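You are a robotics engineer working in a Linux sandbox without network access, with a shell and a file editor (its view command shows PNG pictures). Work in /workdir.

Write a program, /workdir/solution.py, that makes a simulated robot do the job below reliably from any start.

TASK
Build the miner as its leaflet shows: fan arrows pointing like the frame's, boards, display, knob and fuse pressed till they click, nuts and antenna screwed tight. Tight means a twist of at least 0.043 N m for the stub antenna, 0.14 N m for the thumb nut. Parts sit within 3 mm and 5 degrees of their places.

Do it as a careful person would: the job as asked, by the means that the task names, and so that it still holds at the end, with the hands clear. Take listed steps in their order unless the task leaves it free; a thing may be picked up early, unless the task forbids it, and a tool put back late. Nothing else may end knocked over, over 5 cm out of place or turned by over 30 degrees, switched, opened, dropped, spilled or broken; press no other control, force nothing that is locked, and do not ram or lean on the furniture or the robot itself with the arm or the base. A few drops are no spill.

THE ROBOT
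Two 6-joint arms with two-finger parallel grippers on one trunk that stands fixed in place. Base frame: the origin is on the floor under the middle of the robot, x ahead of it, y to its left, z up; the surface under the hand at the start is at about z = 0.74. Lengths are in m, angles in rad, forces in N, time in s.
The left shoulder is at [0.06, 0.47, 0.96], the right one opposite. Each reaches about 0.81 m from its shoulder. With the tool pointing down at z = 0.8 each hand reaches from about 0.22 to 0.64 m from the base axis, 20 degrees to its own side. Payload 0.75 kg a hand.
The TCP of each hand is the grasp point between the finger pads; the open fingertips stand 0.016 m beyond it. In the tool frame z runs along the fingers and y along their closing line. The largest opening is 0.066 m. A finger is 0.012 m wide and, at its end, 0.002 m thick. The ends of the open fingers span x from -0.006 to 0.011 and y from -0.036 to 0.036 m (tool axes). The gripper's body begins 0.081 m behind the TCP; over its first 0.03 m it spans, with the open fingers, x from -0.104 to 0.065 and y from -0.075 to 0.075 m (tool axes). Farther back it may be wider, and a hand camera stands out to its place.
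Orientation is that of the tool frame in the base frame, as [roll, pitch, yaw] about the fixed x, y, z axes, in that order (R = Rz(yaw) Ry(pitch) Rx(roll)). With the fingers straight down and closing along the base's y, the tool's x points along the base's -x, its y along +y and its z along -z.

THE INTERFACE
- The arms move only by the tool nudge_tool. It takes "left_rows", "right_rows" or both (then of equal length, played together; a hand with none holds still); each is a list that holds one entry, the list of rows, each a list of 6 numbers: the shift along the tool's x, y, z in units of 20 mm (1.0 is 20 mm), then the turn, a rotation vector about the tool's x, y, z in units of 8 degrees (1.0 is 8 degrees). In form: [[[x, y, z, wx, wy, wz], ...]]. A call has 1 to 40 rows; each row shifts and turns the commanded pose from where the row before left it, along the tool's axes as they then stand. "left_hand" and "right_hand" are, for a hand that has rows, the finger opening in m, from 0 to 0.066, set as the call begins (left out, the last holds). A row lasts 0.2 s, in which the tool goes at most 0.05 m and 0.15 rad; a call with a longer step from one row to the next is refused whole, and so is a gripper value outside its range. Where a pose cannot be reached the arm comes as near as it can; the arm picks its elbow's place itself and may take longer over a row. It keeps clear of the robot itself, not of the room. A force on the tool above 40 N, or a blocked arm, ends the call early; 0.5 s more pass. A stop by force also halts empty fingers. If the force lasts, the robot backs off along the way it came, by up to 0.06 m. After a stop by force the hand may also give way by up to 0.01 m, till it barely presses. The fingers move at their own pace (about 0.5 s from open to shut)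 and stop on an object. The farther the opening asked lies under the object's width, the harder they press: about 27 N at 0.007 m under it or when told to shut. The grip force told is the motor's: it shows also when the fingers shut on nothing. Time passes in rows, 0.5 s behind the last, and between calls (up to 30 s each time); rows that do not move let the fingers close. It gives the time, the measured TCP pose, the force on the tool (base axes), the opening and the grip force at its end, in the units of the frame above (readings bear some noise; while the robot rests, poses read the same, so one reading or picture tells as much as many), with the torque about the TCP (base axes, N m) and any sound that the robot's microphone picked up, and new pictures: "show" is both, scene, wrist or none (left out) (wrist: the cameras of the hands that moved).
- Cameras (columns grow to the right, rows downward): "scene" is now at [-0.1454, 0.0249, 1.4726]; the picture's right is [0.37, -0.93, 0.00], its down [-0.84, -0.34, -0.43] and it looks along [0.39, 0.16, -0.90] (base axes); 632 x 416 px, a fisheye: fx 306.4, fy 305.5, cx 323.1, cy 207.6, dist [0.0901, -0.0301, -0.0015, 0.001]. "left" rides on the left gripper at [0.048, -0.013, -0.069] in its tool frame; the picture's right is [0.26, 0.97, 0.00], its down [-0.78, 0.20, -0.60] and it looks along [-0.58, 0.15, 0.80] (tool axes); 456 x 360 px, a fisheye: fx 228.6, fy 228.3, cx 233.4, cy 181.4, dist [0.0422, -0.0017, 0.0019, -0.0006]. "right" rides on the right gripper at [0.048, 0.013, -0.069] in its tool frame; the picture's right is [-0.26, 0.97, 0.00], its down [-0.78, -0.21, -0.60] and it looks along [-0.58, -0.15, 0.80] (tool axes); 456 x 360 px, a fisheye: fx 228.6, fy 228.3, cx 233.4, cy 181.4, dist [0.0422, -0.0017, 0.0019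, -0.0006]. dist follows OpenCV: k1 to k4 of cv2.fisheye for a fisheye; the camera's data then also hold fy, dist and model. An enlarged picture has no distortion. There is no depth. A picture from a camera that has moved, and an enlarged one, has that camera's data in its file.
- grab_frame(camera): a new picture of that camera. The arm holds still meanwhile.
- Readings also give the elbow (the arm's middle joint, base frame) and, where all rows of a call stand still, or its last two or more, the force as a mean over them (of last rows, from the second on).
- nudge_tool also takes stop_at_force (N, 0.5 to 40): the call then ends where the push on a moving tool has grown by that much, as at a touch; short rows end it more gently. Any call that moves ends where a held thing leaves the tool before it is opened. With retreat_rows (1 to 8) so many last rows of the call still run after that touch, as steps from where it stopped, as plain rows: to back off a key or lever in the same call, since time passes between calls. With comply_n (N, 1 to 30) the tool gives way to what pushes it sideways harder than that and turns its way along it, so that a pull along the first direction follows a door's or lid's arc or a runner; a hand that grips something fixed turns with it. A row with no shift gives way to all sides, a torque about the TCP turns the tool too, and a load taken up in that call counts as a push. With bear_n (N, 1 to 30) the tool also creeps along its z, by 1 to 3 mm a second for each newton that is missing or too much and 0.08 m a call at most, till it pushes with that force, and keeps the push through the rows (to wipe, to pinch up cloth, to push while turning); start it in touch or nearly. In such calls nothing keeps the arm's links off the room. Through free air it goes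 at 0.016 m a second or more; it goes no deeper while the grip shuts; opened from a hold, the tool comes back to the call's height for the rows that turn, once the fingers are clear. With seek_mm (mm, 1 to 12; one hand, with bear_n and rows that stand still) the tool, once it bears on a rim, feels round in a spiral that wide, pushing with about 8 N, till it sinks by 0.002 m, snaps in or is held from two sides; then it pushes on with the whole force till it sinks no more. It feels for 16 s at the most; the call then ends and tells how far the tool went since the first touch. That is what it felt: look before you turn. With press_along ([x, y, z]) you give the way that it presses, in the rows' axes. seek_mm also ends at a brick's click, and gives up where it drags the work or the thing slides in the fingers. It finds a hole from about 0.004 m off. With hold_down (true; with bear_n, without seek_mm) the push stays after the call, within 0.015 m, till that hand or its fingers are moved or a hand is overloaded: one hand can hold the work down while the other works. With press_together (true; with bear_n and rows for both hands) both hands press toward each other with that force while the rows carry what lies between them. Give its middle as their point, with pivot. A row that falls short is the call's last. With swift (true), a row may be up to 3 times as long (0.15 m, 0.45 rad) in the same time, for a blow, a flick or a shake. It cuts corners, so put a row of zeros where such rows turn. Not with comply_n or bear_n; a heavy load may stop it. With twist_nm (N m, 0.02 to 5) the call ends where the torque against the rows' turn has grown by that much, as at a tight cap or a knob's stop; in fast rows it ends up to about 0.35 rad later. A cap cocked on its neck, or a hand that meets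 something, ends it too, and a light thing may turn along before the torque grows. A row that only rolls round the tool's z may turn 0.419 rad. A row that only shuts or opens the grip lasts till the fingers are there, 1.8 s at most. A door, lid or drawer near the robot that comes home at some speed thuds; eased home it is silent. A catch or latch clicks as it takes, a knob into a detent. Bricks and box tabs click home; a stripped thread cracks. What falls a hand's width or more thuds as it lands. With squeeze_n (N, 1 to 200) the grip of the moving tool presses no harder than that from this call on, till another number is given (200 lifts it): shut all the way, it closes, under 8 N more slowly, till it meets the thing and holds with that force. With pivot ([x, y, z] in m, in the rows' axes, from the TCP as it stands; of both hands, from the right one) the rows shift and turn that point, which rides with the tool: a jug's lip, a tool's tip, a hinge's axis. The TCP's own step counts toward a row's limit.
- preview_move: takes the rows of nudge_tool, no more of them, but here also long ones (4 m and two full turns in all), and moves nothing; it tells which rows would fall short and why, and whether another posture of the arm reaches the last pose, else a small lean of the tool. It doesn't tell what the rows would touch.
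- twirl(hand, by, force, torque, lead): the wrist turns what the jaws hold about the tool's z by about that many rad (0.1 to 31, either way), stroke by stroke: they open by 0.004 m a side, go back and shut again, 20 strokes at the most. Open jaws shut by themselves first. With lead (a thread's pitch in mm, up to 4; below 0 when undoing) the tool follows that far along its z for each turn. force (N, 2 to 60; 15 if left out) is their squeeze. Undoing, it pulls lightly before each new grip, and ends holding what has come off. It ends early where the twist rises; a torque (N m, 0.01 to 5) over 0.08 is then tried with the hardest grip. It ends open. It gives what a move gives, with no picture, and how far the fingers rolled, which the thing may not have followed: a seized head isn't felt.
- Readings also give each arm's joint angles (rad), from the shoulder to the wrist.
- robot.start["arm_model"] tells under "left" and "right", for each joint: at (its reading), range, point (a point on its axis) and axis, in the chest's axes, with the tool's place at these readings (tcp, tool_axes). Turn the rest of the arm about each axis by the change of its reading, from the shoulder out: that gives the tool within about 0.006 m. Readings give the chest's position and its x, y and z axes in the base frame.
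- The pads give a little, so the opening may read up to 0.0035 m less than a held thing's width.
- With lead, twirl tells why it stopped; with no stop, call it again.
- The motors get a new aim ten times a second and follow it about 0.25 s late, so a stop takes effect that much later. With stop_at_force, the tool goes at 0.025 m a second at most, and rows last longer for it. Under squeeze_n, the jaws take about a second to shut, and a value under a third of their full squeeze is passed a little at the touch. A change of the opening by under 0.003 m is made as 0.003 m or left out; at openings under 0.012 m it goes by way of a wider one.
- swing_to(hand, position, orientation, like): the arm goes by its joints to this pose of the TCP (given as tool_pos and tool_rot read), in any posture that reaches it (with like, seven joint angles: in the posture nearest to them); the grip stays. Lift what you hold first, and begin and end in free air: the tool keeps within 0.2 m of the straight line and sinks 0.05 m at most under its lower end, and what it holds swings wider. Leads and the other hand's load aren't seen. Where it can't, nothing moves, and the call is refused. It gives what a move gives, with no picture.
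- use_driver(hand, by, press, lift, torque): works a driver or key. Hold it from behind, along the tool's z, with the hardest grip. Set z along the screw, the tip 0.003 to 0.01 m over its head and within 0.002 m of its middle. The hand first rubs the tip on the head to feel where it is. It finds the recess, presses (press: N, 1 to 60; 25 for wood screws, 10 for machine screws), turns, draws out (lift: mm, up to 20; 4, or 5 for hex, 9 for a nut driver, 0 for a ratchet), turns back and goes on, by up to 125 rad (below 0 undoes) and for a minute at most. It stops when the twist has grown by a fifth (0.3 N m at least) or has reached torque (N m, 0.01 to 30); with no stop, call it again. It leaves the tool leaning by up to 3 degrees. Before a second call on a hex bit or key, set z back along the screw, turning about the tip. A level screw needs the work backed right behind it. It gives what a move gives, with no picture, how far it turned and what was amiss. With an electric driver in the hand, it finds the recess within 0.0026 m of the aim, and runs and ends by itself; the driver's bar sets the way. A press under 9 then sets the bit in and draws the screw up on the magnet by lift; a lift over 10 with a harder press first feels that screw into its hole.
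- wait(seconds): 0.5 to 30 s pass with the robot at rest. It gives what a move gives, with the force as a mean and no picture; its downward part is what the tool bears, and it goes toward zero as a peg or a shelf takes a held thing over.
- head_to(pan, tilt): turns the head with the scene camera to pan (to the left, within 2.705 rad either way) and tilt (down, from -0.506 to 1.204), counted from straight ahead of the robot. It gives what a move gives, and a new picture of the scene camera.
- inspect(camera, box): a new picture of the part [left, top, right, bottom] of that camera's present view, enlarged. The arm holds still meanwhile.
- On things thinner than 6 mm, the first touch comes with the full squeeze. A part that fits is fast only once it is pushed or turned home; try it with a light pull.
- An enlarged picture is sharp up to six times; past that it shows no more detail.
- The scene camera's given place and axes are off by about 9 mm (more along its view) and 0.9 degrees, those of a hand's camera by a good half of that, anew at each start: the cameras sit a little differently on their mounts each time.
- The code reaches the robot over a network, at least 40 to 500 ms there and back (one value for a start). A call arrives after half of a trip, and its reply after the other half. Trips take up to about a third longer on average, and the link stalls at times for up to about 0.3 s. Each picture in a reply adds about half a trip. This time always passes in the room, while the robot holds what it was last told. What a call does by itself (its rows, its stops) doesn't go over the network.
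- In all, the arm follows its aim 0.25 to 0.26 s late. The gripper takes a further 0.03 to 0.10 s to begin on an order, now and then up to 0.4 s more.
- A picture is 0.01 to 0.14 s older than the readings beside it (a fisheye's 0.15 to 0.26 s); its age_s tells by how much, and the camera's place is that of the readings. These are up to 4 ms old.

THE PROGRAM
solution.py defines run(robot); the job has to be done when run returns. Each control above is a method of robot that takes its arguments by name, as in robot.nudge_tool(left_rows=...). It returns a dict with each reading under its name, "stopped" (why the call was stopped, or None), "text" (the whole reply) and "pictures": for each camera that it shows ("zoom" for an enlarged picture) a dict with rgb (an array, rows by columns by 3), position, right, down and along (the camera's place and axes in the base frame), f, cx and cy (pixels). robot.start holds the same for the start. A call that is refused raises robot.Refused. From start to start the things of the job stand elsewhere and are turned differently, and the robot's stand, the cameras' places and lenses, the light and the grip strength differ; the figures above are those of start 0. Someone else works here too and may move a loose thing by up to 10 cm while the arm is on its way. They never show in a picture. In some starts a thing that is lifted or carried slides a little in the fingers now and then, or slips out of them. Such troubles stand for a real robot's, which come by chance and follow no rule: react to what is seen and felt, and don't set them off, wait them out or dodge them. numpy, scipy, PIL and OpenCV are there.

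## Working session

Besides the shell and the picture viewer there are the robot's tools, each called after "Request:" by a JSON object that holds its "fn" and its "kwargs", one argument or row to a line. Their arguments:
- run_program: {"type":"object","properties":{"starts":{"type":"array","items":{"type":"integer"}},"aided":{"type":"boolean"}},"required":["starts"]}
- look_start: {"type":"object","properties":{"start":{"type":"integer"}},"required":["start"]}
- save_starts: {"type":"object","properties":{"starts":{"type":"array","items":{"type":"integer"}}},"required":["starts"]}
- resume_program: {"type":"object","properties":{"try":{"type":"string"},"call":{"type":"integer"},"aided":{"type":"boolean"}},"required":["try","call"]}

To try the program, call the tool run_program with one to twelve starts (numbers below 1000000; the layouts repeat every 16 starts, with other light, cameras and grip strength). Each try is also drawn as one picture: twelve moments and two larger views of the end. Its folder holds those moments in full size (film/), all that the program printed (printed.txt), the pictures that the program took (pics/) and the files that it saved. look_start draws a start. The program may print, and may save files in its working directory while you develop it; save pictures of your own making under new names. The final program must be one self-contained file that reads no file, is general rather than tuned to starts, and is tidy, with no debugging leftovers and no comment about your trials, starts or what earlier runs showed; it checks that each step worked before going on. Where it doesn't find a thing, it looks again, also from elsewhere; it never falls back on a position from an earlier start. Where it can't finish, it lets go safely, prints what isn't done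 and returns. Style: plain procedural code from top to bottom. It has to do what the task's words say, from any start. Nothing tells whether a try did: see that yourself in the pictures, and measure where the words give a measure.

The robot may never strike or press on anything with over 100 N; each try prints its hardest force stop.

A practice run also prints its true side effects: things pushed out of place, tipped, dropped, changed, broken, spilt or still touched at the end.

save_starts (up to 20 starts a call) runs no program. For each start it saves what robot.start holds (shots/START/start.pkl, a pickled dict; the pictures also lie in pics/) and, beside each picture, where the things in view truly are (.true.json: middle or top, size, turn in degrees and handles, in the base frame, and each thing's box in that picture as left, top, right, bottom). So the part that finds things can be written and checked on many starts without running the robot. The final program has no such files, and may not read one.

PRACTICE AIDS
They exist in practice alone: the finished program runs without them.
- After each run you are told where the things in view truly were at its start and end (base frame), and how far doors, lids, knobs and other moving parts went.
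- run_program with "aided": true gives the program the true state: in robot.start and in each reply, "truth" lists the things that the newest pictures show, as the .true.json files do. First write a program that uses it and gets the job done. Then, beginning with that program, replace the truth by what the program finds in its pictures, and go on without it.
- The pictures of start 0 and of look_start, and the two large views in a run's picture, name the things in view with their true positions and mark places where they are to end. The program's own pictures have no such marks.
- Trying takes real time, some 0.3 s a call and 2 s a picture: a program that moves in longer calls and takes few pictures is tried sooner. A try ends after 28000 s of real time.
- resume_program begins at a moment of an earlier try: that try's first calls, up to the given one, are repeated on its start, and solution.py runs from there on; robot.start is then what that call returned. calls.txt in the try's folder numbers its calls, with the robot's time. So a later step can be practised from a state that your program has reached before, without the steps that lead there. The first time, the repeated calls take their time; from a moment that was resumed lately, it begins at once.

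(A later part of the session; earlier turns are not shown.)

```bash
cd /workdir && cat src/40_vision.py src/50_kin.py
```

```text
# ---------------------------------------------------------------- fitting models to pictures

CHANNELS = np.array([[0.5, 0.6, 0.4], [2.0, -2.0, 0.0], [0.8, 0.8, -1.6]], np.float32)


def tones(rgb):
    """Brightness and two colour differences, on a scale that also resolves dark things."""
    return np.sqrt(np.asarray(rgb, np.float32) / 255 + 0.004) @ CHANNELS.T


def camera_pose(picture):
    u, _, v = np.linalg.svd(np.array([picture["right"], picture["down"], picture["along"]]).T)
    return pose(picture["position"], u @ v)


def make_shot(picture, T):
    """An enlarged picture with the pose T of its camera."""
    return Record(rgb=picture["rgb"], tones=tones(cv2.GaussianBlur(picture["rgb"].astype(np.float32), (0, 0), 0.7)),
                  f=picture["f"], centre=np.array([picture["cx"], picture["cy"]]), T=T,
                  size=np.array(picture["rgb"].shape[1::-1]))


def reduced(shot, k):
    if k == 1:
        return shot
    w, h = shot.size // k
    small = cv2.resize(shot.tones[:h * k, :w * k], (int(w), int(h)), interpolation=cv2.INTER_AREA)
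    return Record(tones=cv2.GaussianBlur(small, (0, 0), 0.6), f=shot.f / k, centre=(shot.centre + 0.5) / k - 0.5,
                  T=shot.T, size=np.array([w, h]))


def pixels(shot, points):
    c = apply(inv(shot.T), points)
    return shot.centre + shot.f * c[..., :2] / np.maximum(c[..., 2:], 0.005)


def rays(shot, uv):
    """Directions through pixels, scaled to one unit of depth."""
    uv = np.atleast_2d(uv)
    return np.c_[(uv - shot.centre) / shot.f, np.ones(len(uv))] @ shot.T[:3, :3].T


def on_level(shot, uv, z):
    d = rays(shot, uv)
    return shot.T[:3, 3] + d * ((z - shot.T[2, 3]) / np.minimum(d[:, 2], -1e-3))[:, None]


def cast(scene, shot, uv):
    """Depth, expected colour and owner of what the (model, pose) pairs of a scene show at these pixels."""
    depth, owner = np.full(len(uv), np.inf), np.full(len(uv), -1)
    colour = np.tile(np.array(MAT, float), (len(uv), 1))
    world, panes = rays(shot, uv), []
    u, v = uv.T.copy()
    for k, (m, T) in enumerate(scene):
        corners = pixels(shot, apply(T, m.corners))
        low, high = np.minimum.reduceat(corners, m.first), np.maximum.reduceat(corners, m.first)
        near = np.flatnonzero((uv >= low.min(0)).all(1) & (uv <= high.max(0)).all(1))
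        if not len(near):
            continue
        inside = ((u[near] >= low[:, :1]) & (u[near] <= high[:, :1]) & (v[near] >= low[:, 1:]) & (v[near] <= high[:, 1:]))
        eye, local = apply(inv(T), shot.T[:3, 3]), world[near] @ T[:3, :3]
        for j in np.flatnonzero(inside.any(1)):
            s, i = m.solids[j], near[inside[j]]
            slope = s.normals @ local[inside[j]].T
            t = (s.offsets - s.normals @ eye)[:, None] / np.where(np.abs(slope) < 1e-9, 1e-9, slope)
            entry = np.where(slope < 0, t, -np.inf)
            t_in = entry.max(0)
            hit = (t_in < np.where(slope >= 0, t, np.inf).min(0)) & (t_in > 0) & (t_in < depth[i])
            if s.clear:
                panes.append((i[hit], t_in[hit], s.colour))
            elif hit.any():
                upward = s.normals[entry[:, hit].argmax(0)] @ T[2, :3]
                i = i[hit]
                depth[i], owner[i] = t_in[hit], k
                colour[i] = s.colour * (0.5 + 0.5 * np.maximum(upward, 0) ** 3)[:, None]
    for i, t, tint in panes:
        i = i[t < depth[i]]
        colour[i] = 0.8 * colour[i] + 0.2 * tint
    return depth, colour, owner


def edge_samples(m, T, shot, others=(), count=700, veils=()):
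    """Points on the edges that the picture should show, with their normals and expected change of tone."""
    eye = apply(inv(T), shot.T[:3, 3]) - m.starts
    front_a, front_b = (m.face_a * eye).sum(1) > 0, (m.face_b * eye).sum(1) > 0
    edges = np.flatnonzero((front_a != front_b) | (front_a & m.sharp))
    a, b = pixels(shot, apply(T, m.starts[edges])), pixels(shot, apply(T, m.ends[edges]))
    length = np.minimum(norm(b - a), 3 * shot.size[0])
    length *= (np.maximum(a, b) > 0).all(1) & (np.minimum(a, b) < shot.size).all(1)
    marks = np.arange(0.5, length.sum(), max(2.0, length.sum() / (3 * count)))
    j = np.searchsorted(np.cumsum(length), marks)
    t = 1 - (np.cumsum(length)[j] - marks) / length[j]
    points = m.starts[edges[j]] + t[:, None] * (m.ends - m.starts)[edges[j]]
    uv, normal = pixels(shot, apply(T, points)), unit((b - a)[j])[:, ::-1] * (1, -1)
    z = apply(inv(shot.T) @ T, points)[:, 2]
    keep = np.flatnonzero((uv > 3).all(1) & (uv < shot.size - 4).all(1) & (z > 0.02))
    uv, normal, z = uv[keep], normal[keep], z[keep]
    depth, colour, owner = cast([(m, T), *others, *veils], shot, np.vstack([uv, uv - 1.2 * normal, uv + 1.2 * normal]))
    before, after = tones(colour).reshape(3, -1, 3)[1:]
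    change = after - before
    seen = (depth[:len(uv)] > z - 0.25 * MM - z / shot.f) & (norm(change) > 0.03)
    owner = owner.reshape(3, -1)
    seen &= (owner <= len(others)).all(0)
    seen = np.flatnonzero(seen)
    seen = seen[np.unique(np.linspace(0, len(seen) - 1, min(count, len(seen))).astype(int))]
    return Record(points=points[keep[seen]], uv=uv[seen], normal=normal[seen], change=unit(change[seen]),
                  trust=np.minimum(norm(change[seen]) / 0.2, 1.0), edge=edges[j[keep[seen]]], t=t[keep[seen]])


def edge_candidates(e, shot, reach):
    """Where the picture has an edge across each sample: (sample, offset in pixels, strength)."""
    steps = np.arange(-reach - 2, reach + 3)
    profile = 0
    for aside in (-1.2, 0, 1.2):
        p = (e.uv + aside * e.normal[:, ::-1] * (1, -1))[:, None] + steps[:, None] * e.normal[:, None]
        profile = profile + cv2.remap(shot.tones, p.astype(np.float32), None, cv2.INTER_LINEAR,
                                      borderMode=cv2.BORDER_REPLICATE) / 3
    slope = (profile[:, 2:] - profile[:, :-2]) / 2
    along = (slope * e.change[:, None]).sum(2)
    size = np.sqrt((slope ** 2 * (1, 0.5, 0.5)).sum(2))
    left, mid, right = size[:, :-2], size[:, 1:-1], size[:, 2:]
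    i, s = np.nonzero((mid > left) & (mid >= right) & (mid > 0.006))
    offset = s - reach + 0.5 * (left - right)[i, s] / (left - 2 * mid + right)[i, s]
    agree = along[i, s + 1] / norm(slope[i, s + 1])
    return i, offset, mid[i, s] ** 2 / (mid[i, s] ** 2 + 0.018 ** 2) * np.clip(0.45 + 0.65 * agree, 0.08, 1)


def edge_slopes(e, T, shot):
    """How far each sample moves along its normal, in pixels, for a step of the pose."""
    world = apply(T, e.points)
    c = apply(inv(shot.T), world)
    g = np.c_[e.normal, -(e.normal * c[:, :2]).sum(1) / c[:, 2]] * (shot.f / c[:, 2:]) @ shot.T[:3, :3].T
    return np.c_[g, np.cross(world - T[:3, 3], g)]


def snap(m, T, shots, prior, cov, reach, others=(), veils=(), count=600):
    """One round of pulling the model's edges onto the pictures' within `reach` pixels."""
    rows, index, offset, strength, trust, total = [], [], [], [], [], 0
    for shot in shots:
        e = edge_samples(m, T, shot, others, count, veils)
        if len(e.uv):
            i, o, s = edge_candidates(e, shot, reach)
            rows.append(edge_slopes(e, T, shot))
            index.append(i + total)
            offset.append(o)
            strength.append(s)
            trust.append(e.trust)
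            total += len(e.uv)
    if total < 12:
        return Record(T=T, score=0.0, info=np.zeros((6, 6)), count=total)
    J, i, offset, strength, trust = np.vstack(rows), *map(np.concatenate, (index, offset, strength, trust))
    firm, drift, step = np.linalg.inv(cov), gap(prior, T), np.zeros(6)
    share = trust * min(1.0, 150 / total)
    for width in np.r_[np.geomspace(reach / 2.2, 0.7, 9), 0.7, 0.7]:
        match = strength * np.exp(-0.5 * ((offset - (J @ step)[i]) / width) ** 2)
        weight = match * strength / (np.bincount(i, match * strength, total)[i] + 0.15)
        info = J.T @ (J * (share * np.bincount(i, weight, total))[:, None]) / (2 * width) ** 2
        pull = J.T @ (share * np.bincount(i, weight * offset, total)) / (2 * width) ** 2
        step = np.linalg.solve(info + firm, pull - firm @ drift)
    best = np.zeros(total)
    np.maximum.at(best, i, strength * np.exp(-0.5 * (offset - (J @ step)[i]) ** 2))
    return Record(T=moved(T, step), score=best @ trust / trust.sum(), info=info, count=total)


def slide(m, T, shot, reach, others=(), veils=(), keep=1):
    """The best poses found by shifting the model's outline across the picture by up to `reach` pixels."""
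    e = edge_samples(m, T, shot, others, 260, veils)
    if len(e.uv) < 12:
        return []
    if not hasattr(shot, "slopes"):
        shot.slopes = np.concatenate([cv2.Sobel(shot.tones, cv2.CV_32F, a, 1 - a) / 8 for a in (1, 0)], axis=2)
    padded = cv2.copyMakeBorder(shot.slopes, reach, reach, reach, reach, cv2.BORDER_CONSTANT)
    windows = np.lib.stride_tricks.sliding_window_view(padded, (2 * reach + 1,) * 2, (0, 1))
    u, v = np.round(e.uv).astype(int).T
    wanted = (e.normal[:, :, None] * e.change[:, None]).reshape(-1, 6).astype(np.float32)
    along = np.maximum(np.einsum("ncij,nc->nij", windows[v, u], wanted), 0)
    score = np.tensordot(e.trust, along / (along + 0.03), 1) / e.trust.sum()
    peaks = np.argwhere(score >= cv2.dilate(score, np.ones((5, 5))))
    peaks = peaks[np.argsort(-score[tuple(peaks.T)])[:keep]]
    depth = apply(inv(shot.T) @ T, e.points)[:, 2].mean()
    return [(score[i, j], shifted(T, shot.T[:3, :2] @ (j - reach, i - reach) * depth / shot.f)) for i, j in peaks]


def fit(m, prior, cov, shots, slack, others=(), veils=()):
    """The pose of a model that is expected near `prior`, at most about `slack` millimetres off."""
    def scale(shot):
        return shot.f * MM / max(norm(apply(prior, m.middle) - shot.T[:3, 3]), 0.05)

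    found = Record(T=prior)
    if slack * max(map(scale, shots)) > 6:
        wide = min(shots, key=scale)
        k = int(np.clip(np.ceil(slack * scale(wide) / 14), 1, 5))
        small = reduced(wide, k)
        starts = [T for _, T in slide(m, prior, small, int(slack * scale(small)) + 2, others, veils, 2)]
        if not starts:
            return Record(T=prior, score=0.0, info=np.zeros((6, 6)), count=0)
        found = max((snap(m, T, [small], prior, cov, 6, others, veils, 400) for T in starts), key=lambda f: f.score)
        found = snap(m, found.T, [small], prior, cov, 4, others, veils, 400)
        if k * max(map(scale, shots)) > 2.5 * scale(wide):
            found = snap(m, found.T, [reduced(s, 2) for s in shots], prior, cov, 5, others, veils, 400)
    for reach in (6, 3):
        found = snap(m, found.T, shots, prior, cov, reach, others, veils)
    return found


# ---------------------------------------------------------------- the arms' geometry

SHOULDER = np.array([0.06, 0.47, 0.96])
UPPER_ARM = np.array([0.05955, 0.0, 0.3])
FOREARM, HAND = 0.3, 0.2
LOWEST_JOINTS = np.array([-1.9, -1.0, 0.42, -1.6, 0.25, -2.98])
HIGHEST_JOINTS = np.array([1.9, 1.19, 2.7, 1.6, 2.14, 2.98])
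SAG = np.array([2.4, 1.7]) * DEG
PLAY = np.array([0.2, 0.7, 0.27, 0.2, 0.15, 0.25]) * DEG


def shoulder(side):
    return SHOULDER * (1, side, 1)


def linkage(side, q):
    """Elbow, wrist and tool pose for joint angles; `side` is 1 on the left and -1 on the right."""
    q = np.moveaxis(q, -1, 0)
    upper = rz(-side * q[0]) @ ry(q[1])
    fore = upper @ ry(q[2] - np.pi / 2)
    elbow = shoulder(side) + upper @ UPPER_ARM
    wrist = elbow + FOREARM * fore[..., 0]
    R = fore @ rx(-side * q[3]) @ ry(q[4]) @ rx(-side * q[5]) @ ry(np.pi / 2)
    return elbow, wrist, pose(wrist + HAND * R[..., 2], R)


def tool_at(side, q):
    return linkage(side, q)[2]


def joints_for(side, T):
    """The joint angles for tool poses; the arm is stretched out toward those that lie too far."""
    d = T[..., :3, 3] - HAND * T[..., :3, 2] - shoulder(side)
    upper, crook = norm(UPPER_ARM), np.arctan2(UPPER_ARM[0], UPPER_ARM[2])
    span = np.clip(norm(d), 0.05, upper + FOREARM - 1e-6)
    q0 = -side * np.arctan2(d[..., 1], d[..., 0])
    q1 = (np.arctan2(norm(d[..., :2]), d[..., 2]) - crook
          - np.arccos((upper ** 2 + span ** 2 - FOREARM ** 2) / (2 * upper * span)))
    q2 = np.pi + crook - np.arccos((upper ** 2 + FOREARM ** 2 - span ** 2) / (2 * upper * FOREARM))
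    M = flipped(rz(-side * q0) @ ry(q1 + q2 - np.pi / 2)) @ T[..., :3, :3] @ ry(-np.pi / 2)
    return np.stack([q0, q1, q2, -side * np.arctan2(M[..., 1, 0], -M[..., 2, 0]), np.arccos(np.clip(M[..., 0, 0], -1, 1)),
                     -side * np.arctan2(M[..., 0, 1], M[..., 0, 2])], axis=-1)


def true_tool(arm, q):
    """Where the tool really is when the joints read q."""
    return arm.base @ tool_at(arm.side, q + arm.offsets)


def posture(arm, T):
    """What the joints have to read for the tool to really be at T."""
    return joints_for(arm.side, inv(arm.base) @ T) - arm.offsets


def leeway(arm, q):
    """How far a posture is from the nearest limit, in radians; below zero it is out of reach."""
    both = np.minimum(q, q + arm.offsets), np.maximum(q, q + arm.offsets)
    return np.minimum(both[0] - LOWEST_JOINTS, HIGHEST_JOINTS - both[1]).min(-1)


def sag(side, q):
    """How far shoulder and elbow hang below their command."""
    elbow, wrist, T = linkage(side, q)
    load, hang = (wrist + T[..., :3, 3]) / 2, np.zeros(np.shape(q))
    hang[..., 1] = SAG[0] * norm((load - shoulder(side))[..., :2])
    hang[..., 2] = SAG[1] * norm((load - elbow)[..., :2])
    return hang


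def pointing_down(yaw, lean=0.0):
    """The tool's axes with its x toward `yaw` and its fingers leaning toward its x."""
    return rz(yaw) @ rx(np.pi) @ ry(lean)
```

```bash
cd /workdir && cat src/55_motion.py src/60_sight.py
```

```text
# ---------------------------------------------------------------- talking to the robot

def read_pose(reply, name):
    return pose(reply[name + "_tool_pos"], Rotation.from_euler("xyz", reply[name + "_tool_rot"]).as_matrix())


def take_readings(job, reply):
    for arm in job.arms:
        told = np.delete(reply[arm.name + "_joint angles"], 2)
        solved = joints_for(arm.side, read_pose(reply, arm.name))
        arm.q = solved if np.abs(solved - told).max() < 1.0 * DEG else told
        arm.opening = reply[arm.name + "_opening"] / MM
        arm.squeeze = reply[arm.name + "_finger_force"]
        arm.force = np.array(reply[arm.name + "_contact_force"])


def call(job, control, **arguments):
    reply = getattr(job.robot, control)(**arguments)
    called(job, control, arguments, reply)  #D
    if control != "inspect":
        take_readings(job, reply)
    return reply


def tool(arm):
    return true_tool(arm, arm.q)


def other(job, arm):
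    return job.arms[arm is job.arms[0]]


# ---------------------------------------------------------------- moving an arm

def on_grid(T):
    """A pose as the robot stores it, so that the commanded pose can be followed without drift."""
    angles = np.round(Rotation.from_matrix(T[:3, :3]).as_euler("xyz"), 3)
    return np.round(T[:3, 3], 4), angles


def aim_pose(arm, aim):
    p, angles = on_grid(tool_at(arm.side, aim))
    return pose(p, Rotation.from_euler("xyz", angles).as_matrix())


def rows_to(A, B):
    step = gap(A, B)
    n = int(max(norm(step[:3]) / 0.048, norm(step[3:]) / 0.145)) + 1
    rows = []
    for k in range(n):
        R = moved(A, step * k / n)[:3, :3]
        rows.append(np.r_[R.T @ step[:3] / 0.02, R.T @ step[3:] / (8 * DEG)] / n)
    return rows


def play(job, arm, aims, rest=1, opening=None, **options):
    """Commands the joint angles `aims`, a row each, and then stands still for `rest` rows."""
    rows = []
    for aim in aims:
        rows += rows_to(aim_pose(arm, arm.aim), aim_pose(arm, aim))
        arm.aim = aim
    rows += [np.zeros(6)] * rest
    if opening is not None:
        options[arm.name + "_hand"] = float(np.clip(opening, 0, 66)) * MM
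    while rows:
        reply = call(job, "nudge_tool", **{arm.name + "_rows": [np.array(rows[:40]).tolist()]}, **options)
        rows = rows[40:]
        if reply["stopped"]:
            lose_aim(arm)
            break
    return reply


def lose_aim(arm):
    """After the robot has moved the command by itself, it is known only from the readings."""
    arm.goal, arm.lead, arm.sure = arm.q.copy(), np.zeros(6), False
    arm.aim = arm.goal - sag(arm.side, arm.goal)


def swing(job, arm, q):
    """Goes to a posture by the robot's own means, which also makes the commanded pose known."""
    aim = q - sag(arm.side, q)
    p, angles = on_grid(tool_at(arm.side, aim))
    call(job, "swing_to", hand=arm.name, position=p.tolist(), orientation=angles.tolist(),
         like=np.insert(aim, 2, 0).tolist())
    arm.goal, arm.aim, arm.lead, arm.sure = q.copy(), aim, np.zeros(6), True


def follow(job, arm, path, free=True, **options):
    """Takes the joints through a path of postures, each commanded ahead by its sag and friction.

    What they still lack at the end of a move through free air corrects the friction that is allowed for."""
    aims, swept = [], np.abs(path[-1] - path[max(-len(path), -8)])
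    for q in path:
        arm.lead = np.clip(arm.lead + 3 * (q - arm.goal), *arm.play)
        arm.goal = q
        aims.append(q - sag(arm.side, q) + arm.lead)
    reply = play(job, arm, aims, **options)
    lack = arm.goal - arm.q
    if free and arm.sure and np.abs(lack).max() < 1.5 * DEG:
        arm.play += 0.3 * lack * (arm.lead == arm.play) * (swept > 0.7 * DEG)
        arm.play = np.sort(arm.play, axis=0)
    return reply


def eased(n):
    t = np.arange(1, n + 1) / n
    return t - 0.8 * np.sin(2 * np.pi * t) / (2 * np.pi)


def straight(arm, T, pace):
    """The postures of a straight line to the tool pose T, about `pace` millimetres apart."""
    start = true_tool(arm, arm.goal)
    step = gap(start, T)
    n = int(max(norm(step[:3]) / (pace * MM), norm(step[3:]) / min(0.08, pace * DEG))) + 1
    return posture(arm, np.array([moved(start, t * step) for t in eased(n)]))


def line(job, arm, T, pace=8, **options):
    path = straight(arm, T, pace)
    if leeway(arm, path).min() < -0.1:
        raise Trouble("a straight move leaves the arm's reach")
    return follow(job, arm, path, **options)


def set_fingers(job, arm, opening, rows=4, **options):
    return play(job, arm, [], rest=rows, opening=opening, **options)


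def slopes(arm, point):
    """How `point` of the tool shifts and turns with each joint."""
    here = true_tool(arm, arm.q + np.vstack([np.zeros(6), 1e-5 * np.eye(6)])) @ pose(point)
    return gap(here[:1], here[1:]).T / 1e-5


def miss(arm, T, point):
    """The step that the tool lacks to be at T, taken at `point` of the tool."""
    return gap(tool(arm) @ pose(point), T @ pose(point))


def step_joints(job, arm, step, rows=3, **options):
    """Turns some joints a little, first taking up their friction. The others stay where they stick."""
    way = np.sign(step)
    slack = np.where(way > 0, arm.play[1], arm.play[0]) - (arm.aim + sag(arm.side, arm.q) - arm.q)
    change = step + way * np.maximum(0, 0.8 * way * slack)
    reply = play(job, arm, arm.aim + eased(rows)[:, None] * change, **options)
    arm.goal, arm.lead = arm.q.copy(), arm.aim + sag(arm.side, arm.q) - arm.q
    return reply


JERK = np.array([0.05, 0.12, 0.2, 0.2, 0.25, 0.2]) * DEG
JOINT_SETS = [[j for j in range(6) if k >> j & 1] for k in range(1, 64)]


def steer(job, arm, T, point=(0, 0, 0), across=0.7, height=2.0, turned=0.9, tries=4):
    """Corrects the tool by its readings, with as few joints as will do, till `point` is where it would be at T."""
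    allowed = np.r_[across * MM, across * MM, height * MM, np.full(3, turned * DEG)]
    for k in range(tries + 1):
        J, error = slopes(arm, point) / allowed[:, None], miss(arm, T, point) / allowed
        trace(job, arm, 'steer', k, error)  #D
        if max(norm(error[:2]), abs(error[2]), norm(error[3:])) < 1:
            return True
        options = []
        for joints in JOINT_SETS:
            step, A = np.zeros(6), J[:, joints]
            step[joints] = np.linalg.solve(A.T @ A + np.eye(len(joints)) / (3 * DEG) ** 2, A.T @ error)
            options.append((norm(J @ step - error) ** 2 + 0.4 * ((A * JERK[joints]) ** 2).sum(), step))
        if k < tries:
            step_joints(job, arm, min(options, key=lambda o: o[0])[1], rows=2, rest=0)
    return False


# ---------------------------------------------------------------- taking pictures

def make_eye(name, picture, arm=None, reply=None):
    """A camera. `mount` is where it is said to sit, on its hand or in the room, and `error` what that is off by."""
    mount = camera_pose(picture) if arm is None else inv(read_pose(reply, name)) @ camera_pose(picture)
    lens = {key: picture[key] for key in ("f", "fy", "cx", "cy", "dist")}
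    return Record(name=name, arm=arm, mount=mount, error=np.zeros(6), size=np.array(picture["rgb"].shape[1::-1]), **lens)


def eye_pose(eye, q=None, mount=None):
    T = moved(eye.mount if mount is None else mount, eye.error)
    return T if eye.arm is None else true_tool(eye.arm, eye.arm.q if q is None else q) @ T


def wide_pixels(eye, T, points):
    c = apply(inv(T), points)
    off = norm(c[..., :2]) + 1e-9
    angle = np.arctan2(off, c[..., 2])
    bent = angle * (1 + sum(k * angle ** (2 * n + 2) for n, k in enumerate(eye.dist)))
    return (eye.cx, eye.cy) + c[..., :2] * (bent / off)[..., None] * (eye.f, eye.fy)


def shoot(job, eye, points, margin=10):
    """An enlarged picture of these points with `margin` millimetres round them, or None if they are out of view."""
    T = eye_pose(eye)
    uv = wide_pixels(eye, T, np.atleast_2d(points))
    half = np.ptp(uv, axis=0).max() / 2 + margin * MM * eye.f / norm(points - T[:3, 3]).mean()
    half = np.clip(half, eye.size[0] / 12, 0.4 * eye.size[1])
    centre = (uv.min(0) + uv.max(0)) / 2
    if (centre < 0).any() or (centre > eye.size).any():
        return None
    centre = np.clip(centre, half, eye.size - half)
    area = np.round(np.r_[centre - half, centre + half]).astype(int).tolist()
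    picture = call(job, "inspect", camera=eye.name, box=area)["pictures"]["zoom"]
    q = None if eye.arm is None else eye.arm.q.copy()
    mount = eye.mount if eye.arm is None else inv(tool_at(eye.arm.side, q)) @ camera_pose(picture)
    shot = make_shot(picture, eye_pose(eye, q, mount))
    shot.eye, shot.q, shot.mount = eye, q, mount
    return shot


def hands(job):
    """Both hands as (model, pose) pairs."""
    return [(hand_model(arm.side, round(arm.opening)), tool(arm)) for arm in job.arms]


# ---------------------------------------------------------------- calibration

ARM_DOUBT = np.r_[[6 * MM] * 3, [0.5 * DEG] * 3, [2.2 * DEG] * 6]
EYE_DOUBT = np.r_[[7 * MM] * 3, [0.7 * DEG] * 3]


def record_sighting(job, shot, found, mark):
    """Keeps a fit of landmark number `mark`, or of the hand's own fingers if that is None."""
    jitter = lever(found.T[:3, 3] - shot.T[:3, 3])
    cov = (np.linalg.inv(found.info + np.linalg.inv(spread(30, 20))) + spread(0.12, 0.12)
           + jitter @ spread(0.1, 0.02) @ jitter.T)
    job.sightings.append(Record(eye=shot.eye, q=shot.q, mount=shot.mount, seen=inv(shot.T) @ found.T, mark=mark,
                                weight=np.linalg.cholesky(np.linalg.inv(cov)).T))


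def set_calibration(job, x):
    job.calibration = x
    for k, arm in enumerate(job.arms):
        pivot = pose(shoulder(arm.side))
        arm.base, arm.offsets = moved(pivot, x[12 * k:12 * k + 6]) @ inv(pivot), x[12 * k + 6:12 * k + 12]
    for k, eye in enumerate(job.eyes):
        eye.error = x[24 + 6 * k:30 + 6 * k]


def landmark(job, mark):
    x, y, yaw = job.calibration[42 + 3 * mark:45 + 3 * mark]
    return pose((x, y, TABLE), rz(yaw))


def add_landmark(job, T):
    job.calibration = np.r_[job.calibration, T[:2, 3], heading(T)]
    return (len(job.calibration) - 45) // 3


def misfits(job, x):
    set_calibration(job, x)
    seen = np.array([eye_pose(s.eye, s.q, s.mount) @ s.seen for s in job.sightings])
    known = np.array([true_tool(s.eye.arm, s.q) if s.mark is None else landmark(job, s.mark) for s in job.sightings])
    return (np.array([s.weight for s in job.sightings]) @ gap(known, seen)[..., None])[..., 0]


def calibrate(job):
    """Finds the errors of arms and cameras that bring all sightings into agreement."""
    x = job.calibration
    firm = np.r_[1 / ARM_DOUBT, 1 / ARM_DOUBT, np.tile(1 / EYE_DOUBT, 3), np.full(len(x) - 42, 0.01)] ** 2
    for softness in (1e6, 400, 30, 12):
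        r = misfits(job, x)
        J = np.array([(misfits(job, x + 1e-6 * d) - r).ravel() / 1e-6 for d in np.eye(len(x))])
        w = np.repeat(1 / (1 + (r ** 2).sum(1) / softness), 6)
        x = x - np.linalg.solve((J * w) @ J.T + np.diag(firm), (J * w) @ r.ravel() + firm * x)
    return norm(misfits(job, x))
```

```bash
cd /workdir && cat src/65_plan.py src/70_start.py dev/hooks.py dev/t_cal.py dev/t_fan.py
```

```text
# ---------------------------------------------------------------- keeping clear

STAND = model([box(DARK, -300, 185, -700, 700, 700, 835)])
LINK = model([box(DARK, -30, 330, -32, 32, -32, 32)])
FAR = 50 * MM


@lru_cache(None)
def hand_dots(side, opening):
    """Points on a hand, and the extra room that each of them needs."""
    solids = hand_model(side, opening).solids
    tips, rest = dotted(model(solids[:12]), 5), dotted(model(solids[12:]), 18)
    return np.vstack([tips, rest]), np.r_[np.clip(-0.08 * tips[:, 2], 0, 4 * MM), np.full(len(rest), 7 * MM)]


def distances(points, obstacles):
    """How far each point is from the nearest obstacle, up to FAR."""
    flat = points.reshape(-1, 3)
    nearest = np.full(len(flat), FAR)
    for m, T in obstacles:
        corners = apply(T, m.outline)
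        i = np.flatnonzero(((flat > corners.min(0) - FAR) & (flat < corners.max(0) + FAR)).all(1))
        local = apply(inv(T), flat[i])
        for centre, half in zip(m.centres, m.halves) if len(i) else ():
            d = np.abs(local - centre) - half
            nearest[i] = np.minimum(nearest[i], norm(np.maximum(d, 0)) + np.minimum(d.max(1), 0))
    return nearest.reshape(points.shape[:-1])


def carried(T, points):
    """The same points under each of several poses."""
    return points @ flipped(T[..., :3, :3]) + T[..., None, :3, 3]


def arm_bodies(arm):
    elbow, wrist, _ = linkage(arm.side, arm.q)
    d = wrist - elbow
    bodies = [(hand_model(arm.side, round(arm.opening)), tool(arm)),
              (LINK, pose(elbow, rz(np.arctan2(d[1], d[0])) @ ry(-np.arcsin(d[2] / FOREARM))))]
    return bodies + ([(arm.held.model, tool(arm) @ arm.grip)] if arm.held else [])


def obstacles(job, skip=()):
    return [(STAND, pose())] + job.scenery + [(t.model, t.T) for t in job.things
                                              if t.T is not None and t.state != "held" and not any(t is s for s in skip)]


def hand_room(arm, T, opening, things):
    """The room that is left round the hand at each of the tool poses T."""
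    dots, extra = hand_dots(arm.side, round(opening))
    points = carried(T, dots)
    return (np.minimum(distances(points, things), points[..., 2] - TABLE) - extra).min(-1)


def arm_room(job, arm, q, opening=None, shy=True):
    """The room round the hand, its load and the forearm in each of the postures q."""
    T, things = true_tool(arm, q), obstacles(job)
    neighbour = arm_bodies(other(job, arm)) if shy else []
    elbow, wrist, _ = linkage(arm.side, q)
    forearm = np.linspace(elbow, wrist, 7, axis=-2)
    opening = arm.opening if opening is None else opening
    room = [hand_room(arm, T, opening, things), 3 * (hand_room(arm, T, opening, neighbour) - 25 * MM),
            10 * (distances(forearm, things + neighbour).min(-1) - 37 * MM)]
    if arm.held:
        points = carried(T @ arm.grip, arm.held.dots)
        room.append(np.minimum(distances(points, things + neighbour), points[..., 2] - TABLE).min(-1))
    return np.min(room, axis=0)


def route(arm, goal, lift, pace):
    """Postures from the arm's present one to `goal`, in an arc that raises the shoulder by `lift`."""
    t = np.linspace(0, 1, 200)[:, None]
    across = np.clip((t - 0.15) / 0.7, 0, 1) if lift else t
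    path = arm.goal + (3 - 2 * across) * across ** 2 * (goal - arm.goal)
    path[:, 1:2] -= lift * np.sin(np.minimum(4 * np.minimum(t, 1 - t), 1) * np.pi / 2)
    T = tool_at(arm.side, path)
    steps = gap(T[:-1], T[1:])
    rows = np.r_[0, np.cumsum(np.maximum(norm(steps[:, :3]) / 0.025, norm(steps[:, 3:]) / 0.08) / pace + 1e-9)]
    marks = eased(int(rows[-1]) + 2) * rows[-1]
    return np.array([np.interp(marks, rows, joint) for joint in path.T]).T


def travel(job, arm, goal, pace=1.0, **options):
    """Goes to a posture through free air."""
    if not arm.sure:
        swing(job, arm, arm.goal)
    wanted = min(20 * MM, arm_room(job, arm, np.array([arm.goal, goal])).min() - 2 * MM)
    for lift in (0, 0.08, 0.16, 0.28, 0.42):
        path = route(arm, goal, lift, pace)
        if arm_room(job, arm, path).min() >= wanted:
            return follow(job, arm, path, **options)
    neighbour = other(job, arm)
    if np.abs(neighbour.goal - PARKED).max() < 0.05 or job.yielding:
        raise Trouble("there is no free way for the %s arm" % arm.name)
    job.yielding = True
    try:
        travel(job, neighbour, PARKED)
    finally:
        job.yielding = False
    return travel(job, arm, goal, pace, **options)


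PARKED = np.array([-0.4, -0.41, 1.86, 0.0, 1.7, -0.4])


# ---------------------------------------------------------------- places to look from

def viewpoints(job, arm, target, ranges):
    """Free postures in which the hand's camera sees `target` past the fingers, and the camera's places."""
    yaw, lean, aside, away = (a.ravel() for a in np.meshgrid(
        np.arange(0, 360, 20) * DEG, np.arange(-45, 31, 15) * DEG, np.array([-20, 0, 20]) * DEG, ranges))
    R = pointing_down(yaw, lean) @ rx(aside)
    camera = moved(arm.eye.mount, arm.eye.error)[:3, 3]
    T = pose(target - (R @ (camera + away[:, None] * unit(np.array([-0.3, 0.08 * arm.side, 0.95])))[..., None])[..., 0], R)
    q = posture(arm, T)
    good = (leeway(arm, q) > 0.03) & (T[:, 0, 3] > 0.22) & (T[:, 2, 3] > TABLE + 0.04)
    return q[good], carried(T[good], camera[None])[:, 0]


def first_free(job, arm, postures, room=25 * MM):
    for k in range(0, len(postures), 25):
        free = np.flatnonzero(arm_room(job, arm, postures[k:k + 25]) > room)
        if len(free):
            return k + free[0]
    return None


# ---------------------------------------------------------------- getting ready

def new_thing(kind, m, T=None):
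    return Record(kind=kind, model=m, T=T, state="loose", dots=dotted(m, 6))


def new_job(robot):
    job = Record(robot=robot, things=[], scenery=[], sightings=[], yielding=False)
    job.arms = [Record(name=name, side=side, held=None, play=np.array([-PLAY, PLAY]))
                for name, side in (("left", 1), ("right", -1))]
    take_readings(job, robot.start)
    for arm in job.arms:
        arm.eye = make_eye(arm.name, robot.start["pictures"][arm.name], arm, robot.start)
    for arm in sorted(job.arms, key=lambda a: -a.side * tool_at(a.side, a.q)[1, 3]):
        swing(job, arm, PARKED)
    job.head = make_eye("scene", call(job, "head_to", pan=0.0, tilt=0.9)["pictures"]["scene"])
    job.eyes = [arm.eye for arm in job.arms] + [job.head]
    set_calibration(job, np.zeros(42))
    return job


def sight_fingers(job, arm):
    """Finds how the hand's camera sits by looking at the fingers."""
    for opening in (66, 36):
        set_fingers(job, arm, opening)
        m, T = model(finger_solids(arm.opening)), tool(arm)
        shot = shoot(job, arm.eye, apply(T, np.array([[0, -44, 0], [0, 44, 0]]) * MM))
        tries = [fit(m, moved(T, np.r_[shift * T[:3, 2], 0, 0, 0]), spread(7, 1.2), [shot], 16) for shift in (0, -6 * MM, 6 * MM)]
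        found = max(tries, key=lambda f: f.score)
        log(arm.name, 'fingers', mmdeg(gap(pose(), inv(T) @ found.T)), [round(f.score, 2) for f in tries]); show('fing', shot, [(m, found.T)])  #D
        if found.score > 0.3:
            record_sighting(job, shot, found, None)
    set_fingers(job, arm, 66, rows=1)


def sight_frame(job, eye, slack):
    """Takes a picture of the frame and keeps the fit for the calibration."""
    T = landmark(job, job.mark)
    shot = shoot(job, eye, apply(T, FRAME.outline), slack / 2)
    if shot is None:
        return False
    turns = (0, -3 * DEG, 3 * DEG) if slack > 12 else (0,)
    found = max((fit(FRAME, T @ at(R=rz(a)), spread(slack / 2, slack / 8), [shot], slack, veils=hands(job)) for a in turns),
                key=lambda f: f.score)
    log(eye.name, 'frame', mmdeg(gap(T, found.T)), round(found.score, 2), found.count); show('frame', shot, [(FRAME, found.T)])  #D
    if found.score > 0.45 and found.count > 200:
        record_sighting(job, shot, found, job.mark)
        return True
    return False


def learn_arm(job, arm, count):
    """Looks at the frame from postures that differ as much as they can, to learn the arm's errors."""
    postures, _ = viewpoints(job, arm, job.frame.T[:3, 3] + 0.04 * UP, (0.22, 0.28, 0.35))
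    postures = postures[:: len(postures) // 300 + 1]
    postures = postures[arm_room(job, arm, postures) > 28 * MM]
    weights = np.array([2, 2, 1.5, 1.5, 1.5, 1])
    chosen = [postures[norm((postures - np.median(postures, axis=0)) * weights).argmin()]]
    while len(chosen) < count:
        chosen.append(postures[np.min([norm((postures - q) * weights) for q in chosen], axis=0).argmax()])
    sightings = 0
    for q in chosen[:1] + sorted(chosen[1:], key=lambda q: q[5]):
        travel(job, arm, q, rest=3)
        if sight_frame(job, arm.eye, (34, 20, 14, 8)[min(sightings, 3)]):
            sightings += 1
            r = calibrate(job)
            log('   misfit', r[-1].round(1), r.max().round(1))  #D
    job.frame.T = landmark(job, job.mark)
    travel(job, arm, PARKED)
    if sightings < count // 2:
        raise Trouble("the %s hand's camera does not find the frame" % arm.name)



# ======== development aids (not part of the final program)
import pickle, time, os, sys
np.set_printoptions(precision=2, suppress=True, linewidth=220)
LOG = open('log.txt', 'w', buffering=1); T_REAL = time.time(); NPIC = [0]
def log(*a): print(f'[{time.time()-T_REAL:4.0f}]', *a, file=LOG)
def mmdeg(s): return np.r_[s[:3] / MM, s[3:] / DEG].round(2)
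def called(job, control, arguments, reply):
    job.calls = getattr(job, 'calls', 0) + 1; job.reply = reply
    extra = [l for l in reply['text'].split('\n') if l and not l.startswith(('clock', 'left_', 'right_', 'chest', 'head', 'left joints', 'right joints'))]
    if (reply['stopped'] or extra) and control not in ('inspect', 'head_to'): log('  call', job.calls, control, reply['stopped'], ' | '.join(extra)[:400])
def checkpoint(job, name):
    d = {k: v for k, v in vars(job).items() if k not in ('robot', 'reply')}
    pickle.dump(d, open(f'cp_{name}.pkl', 'wb')); log('checkpoint', name, 'call', job.calls)
def restore(robot, path):
    job = Record(**pickle.load(open(path, 'rb'))); job.robot = robot; take_readings(job, robot.start); return job
def gam(im, g=0.65): return (255 * (im / 255.) ** g).astype(np.uint8)
def overlay(shot, items, k=2, others=()):
    im = cv2.resize(gam(shot.rgb), None, fx=k, fy=k, interpolation=cv2.INTER_CUBIC)
    for n, (m, T) in enumerate(items):
        e = edge_samples(m, T, shot, [x for j, x in enumerate(items) if j != n] + list(others), 700)
        for u, v in (e.uv + 0.5) * k - 0.5: cv2.circle(im, (int(round(u * 16)), int(round(v * 16))), 9, [(255, 0, 255), (0, 255, 255), (255, 0, 0), (0, 80, 255)][n % 4], -1, cv2.LINE_AA, 4)
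    return im
def show(name, shot, items=(), others=()):
    if shot is None: return
    NPIC[0] += 1; cv2.imwrite(f'o{NPIC[0]:03d}_{name}.jpg', overlay(shot, items, 1.5, others)[..., ::-1])
def keep(name, shot, **kw):
    if shot is None: return
    NPIC[0] += 1
    pickle.dump(dict(picture=dict(rgb=shot.rgb, f=shot.f, cx=shot.centre[0], cy=shot.centre[1]), T=shot.T, eye=shot.eye.name, **kw), open(f's{NPIC[0]:03d}_{name}.pkl', 'wb'))
TRACE=[]
def trace(job, arm, *a):
    TRACE.append((arm.name, arm.q.copy(), arm.aim.copy(), *a))
def dump_trace(): pickle.dump(TRACE, open('trace.pkl','wb'))
def true_things(job, layout=0):
    tr=pickle.load(open('/workdir/dev/truth.pkl','rb'))[layout]
    out=[(t['name'],pose((*t['centre'][:2],t['foot_top_z'][0]),rz(t['yaw']*DEG))) for t in tr]
    A=landmark(job,0)@inv(out[0][1])
    return [(n,A@T) for n,T in out]
def watch(job,arm,target,azim,elev=35,rng=(0.2,0.26,0.32)):
    q,p=viewpoints(job,arm,target,rng); d=unit(p-target); want=np.array([np.cos(azim*DEG)*np.cos(elev*DEG),np.sin(azim*DEG)*np.cos(elev*DEG),np.sin(elev*DEG)])
    q=q[np.argsort(-d@want+norm(p-target)*0.5)]; travel(job,arm,q[first_free(job,arm,q)],pace=1.5,rest=2)
def true_things(job):
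    out=[]
    for t in pickle.load(open('/workdir/dev/truth.pkl','rb'))[LAYOUT]:
        out.append((t['name'],pose((*t['centre'][:2],t['foot_top_z'][0]),rz(t['yaw']*DEG))))
    return out
def run(robot):
    job=new_job(robot)
    job.frame=new_thing('frame',FRAME,true_things(job)[0][1]); job.things.append(job.frame)
    job.scenery=[(model([box(WHITE,630,800,-150,330,740,1050)]),pose()),(model([box(WHITE,170,520,180,360,740,825)]),pose())]
    job.mark=add_landmark(job,job.frame.T)
    sight_frame(job,job.head,25)
    for arm in job.arms: sight_fingers(job,arm)
    calibrate(job); job.frame.T=landmark(job,job.mark)
    for arm in job.arms: learn_arm(job,arm,9)
    log(calibrate(job))
    x=job.calibration
    for k in range(2): log(mmdeg(x[12*k:12*k+6]),x[12*k+6:12*k+12]/DEG,mmdeg(x[24+6*k:30+6*k]))
    log(mmdeg(x[36:42]),x[42:44]/MM,x[44]/DEG)
    checkpoint(job,'cal')
def run(robot):
    job=restore(robot,'/workdir/runs/020_start0/cp_cal.pkl'); L,R=job.arms
    for a in job.arms: a.play=np.array([-PLAY,PLAY])
    tt=true_things(job); fan=new_thing('fan',FAN,tt[2][1]); job.things.append(fan)
    watch(job,L,fan.T[:3,3]+.03*UP,180,60,(0.16,0.2))
    s=shoot(job,L.eye,apply(fan.T,FAN.outline)); f=fit(FAN,fan.T,spread((5,5,.2),(.1,.1,4)),[s],8,veils=hands(job)); log('fan',mmdeg(gap(fan.T,f.T)),f.score); show('fan',s,[(FAN,f.T)]); fan.T=f.T
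    G=at(0,0,60,pointing_down(np.pi/2))@at(-4,0,0)   # tool in fan frame
    T=fan.T@G; log(posture(L,T))
    set_fingers(job,L,40,1); travel(job,L,posture(L,raised(T,35)),pace=1.5); line(job,L,T); steer(job,L,T,across=1); log('at',mmdeg(miss(L,T,(0,0,0))))
    set_fingers(job,L,0,5); log('opening',L.opening,L.squeeze)
    L.held=fan; fan.state='held'; L.grip=inv(tool(L))@fan.T
    line(job,L,raised(T,40))
    F=job.frame.T; place=F@at(-66.55,0,14); H=raised(place,70+12)@inv(L.grip); log(posture(L,H),leeway(L,posture(L,H)))
    travel(job,L,posture(L,raised(H,10)),pace=1.2); line(job,L,H)
    watch(job,R,(F@at(-66,0,90))[:3,3],-90)
    P=tool(L)@L.grip
    S=[shoot(job,e,np.vstack([apply(P,FAN.outline),apply(F@at(-66,0,50),FAN.outline[::2])])) for e in job.eyes]
    for s in S:
        f=fit(FAN,P,spread(3,3),[s],5,others=[(FRAME,F)],veils=hands(job)); g=fit(FRAME,F,spread(1,.3),[s],2,veils=hands(job)+[(FAN,P)])
        log(s.eye.name,'fan',mmdeg(gap(P,f.T)),f.score,f.count,'frame',mmdeg(gap(F,g.T)),g.score,g.count); show('held',s,[(FAN,f.T),(FRAME,g.T)]+hands(job)[:1]); keep('fan',s,P=P)
    checkpoint(job,'hover')
```

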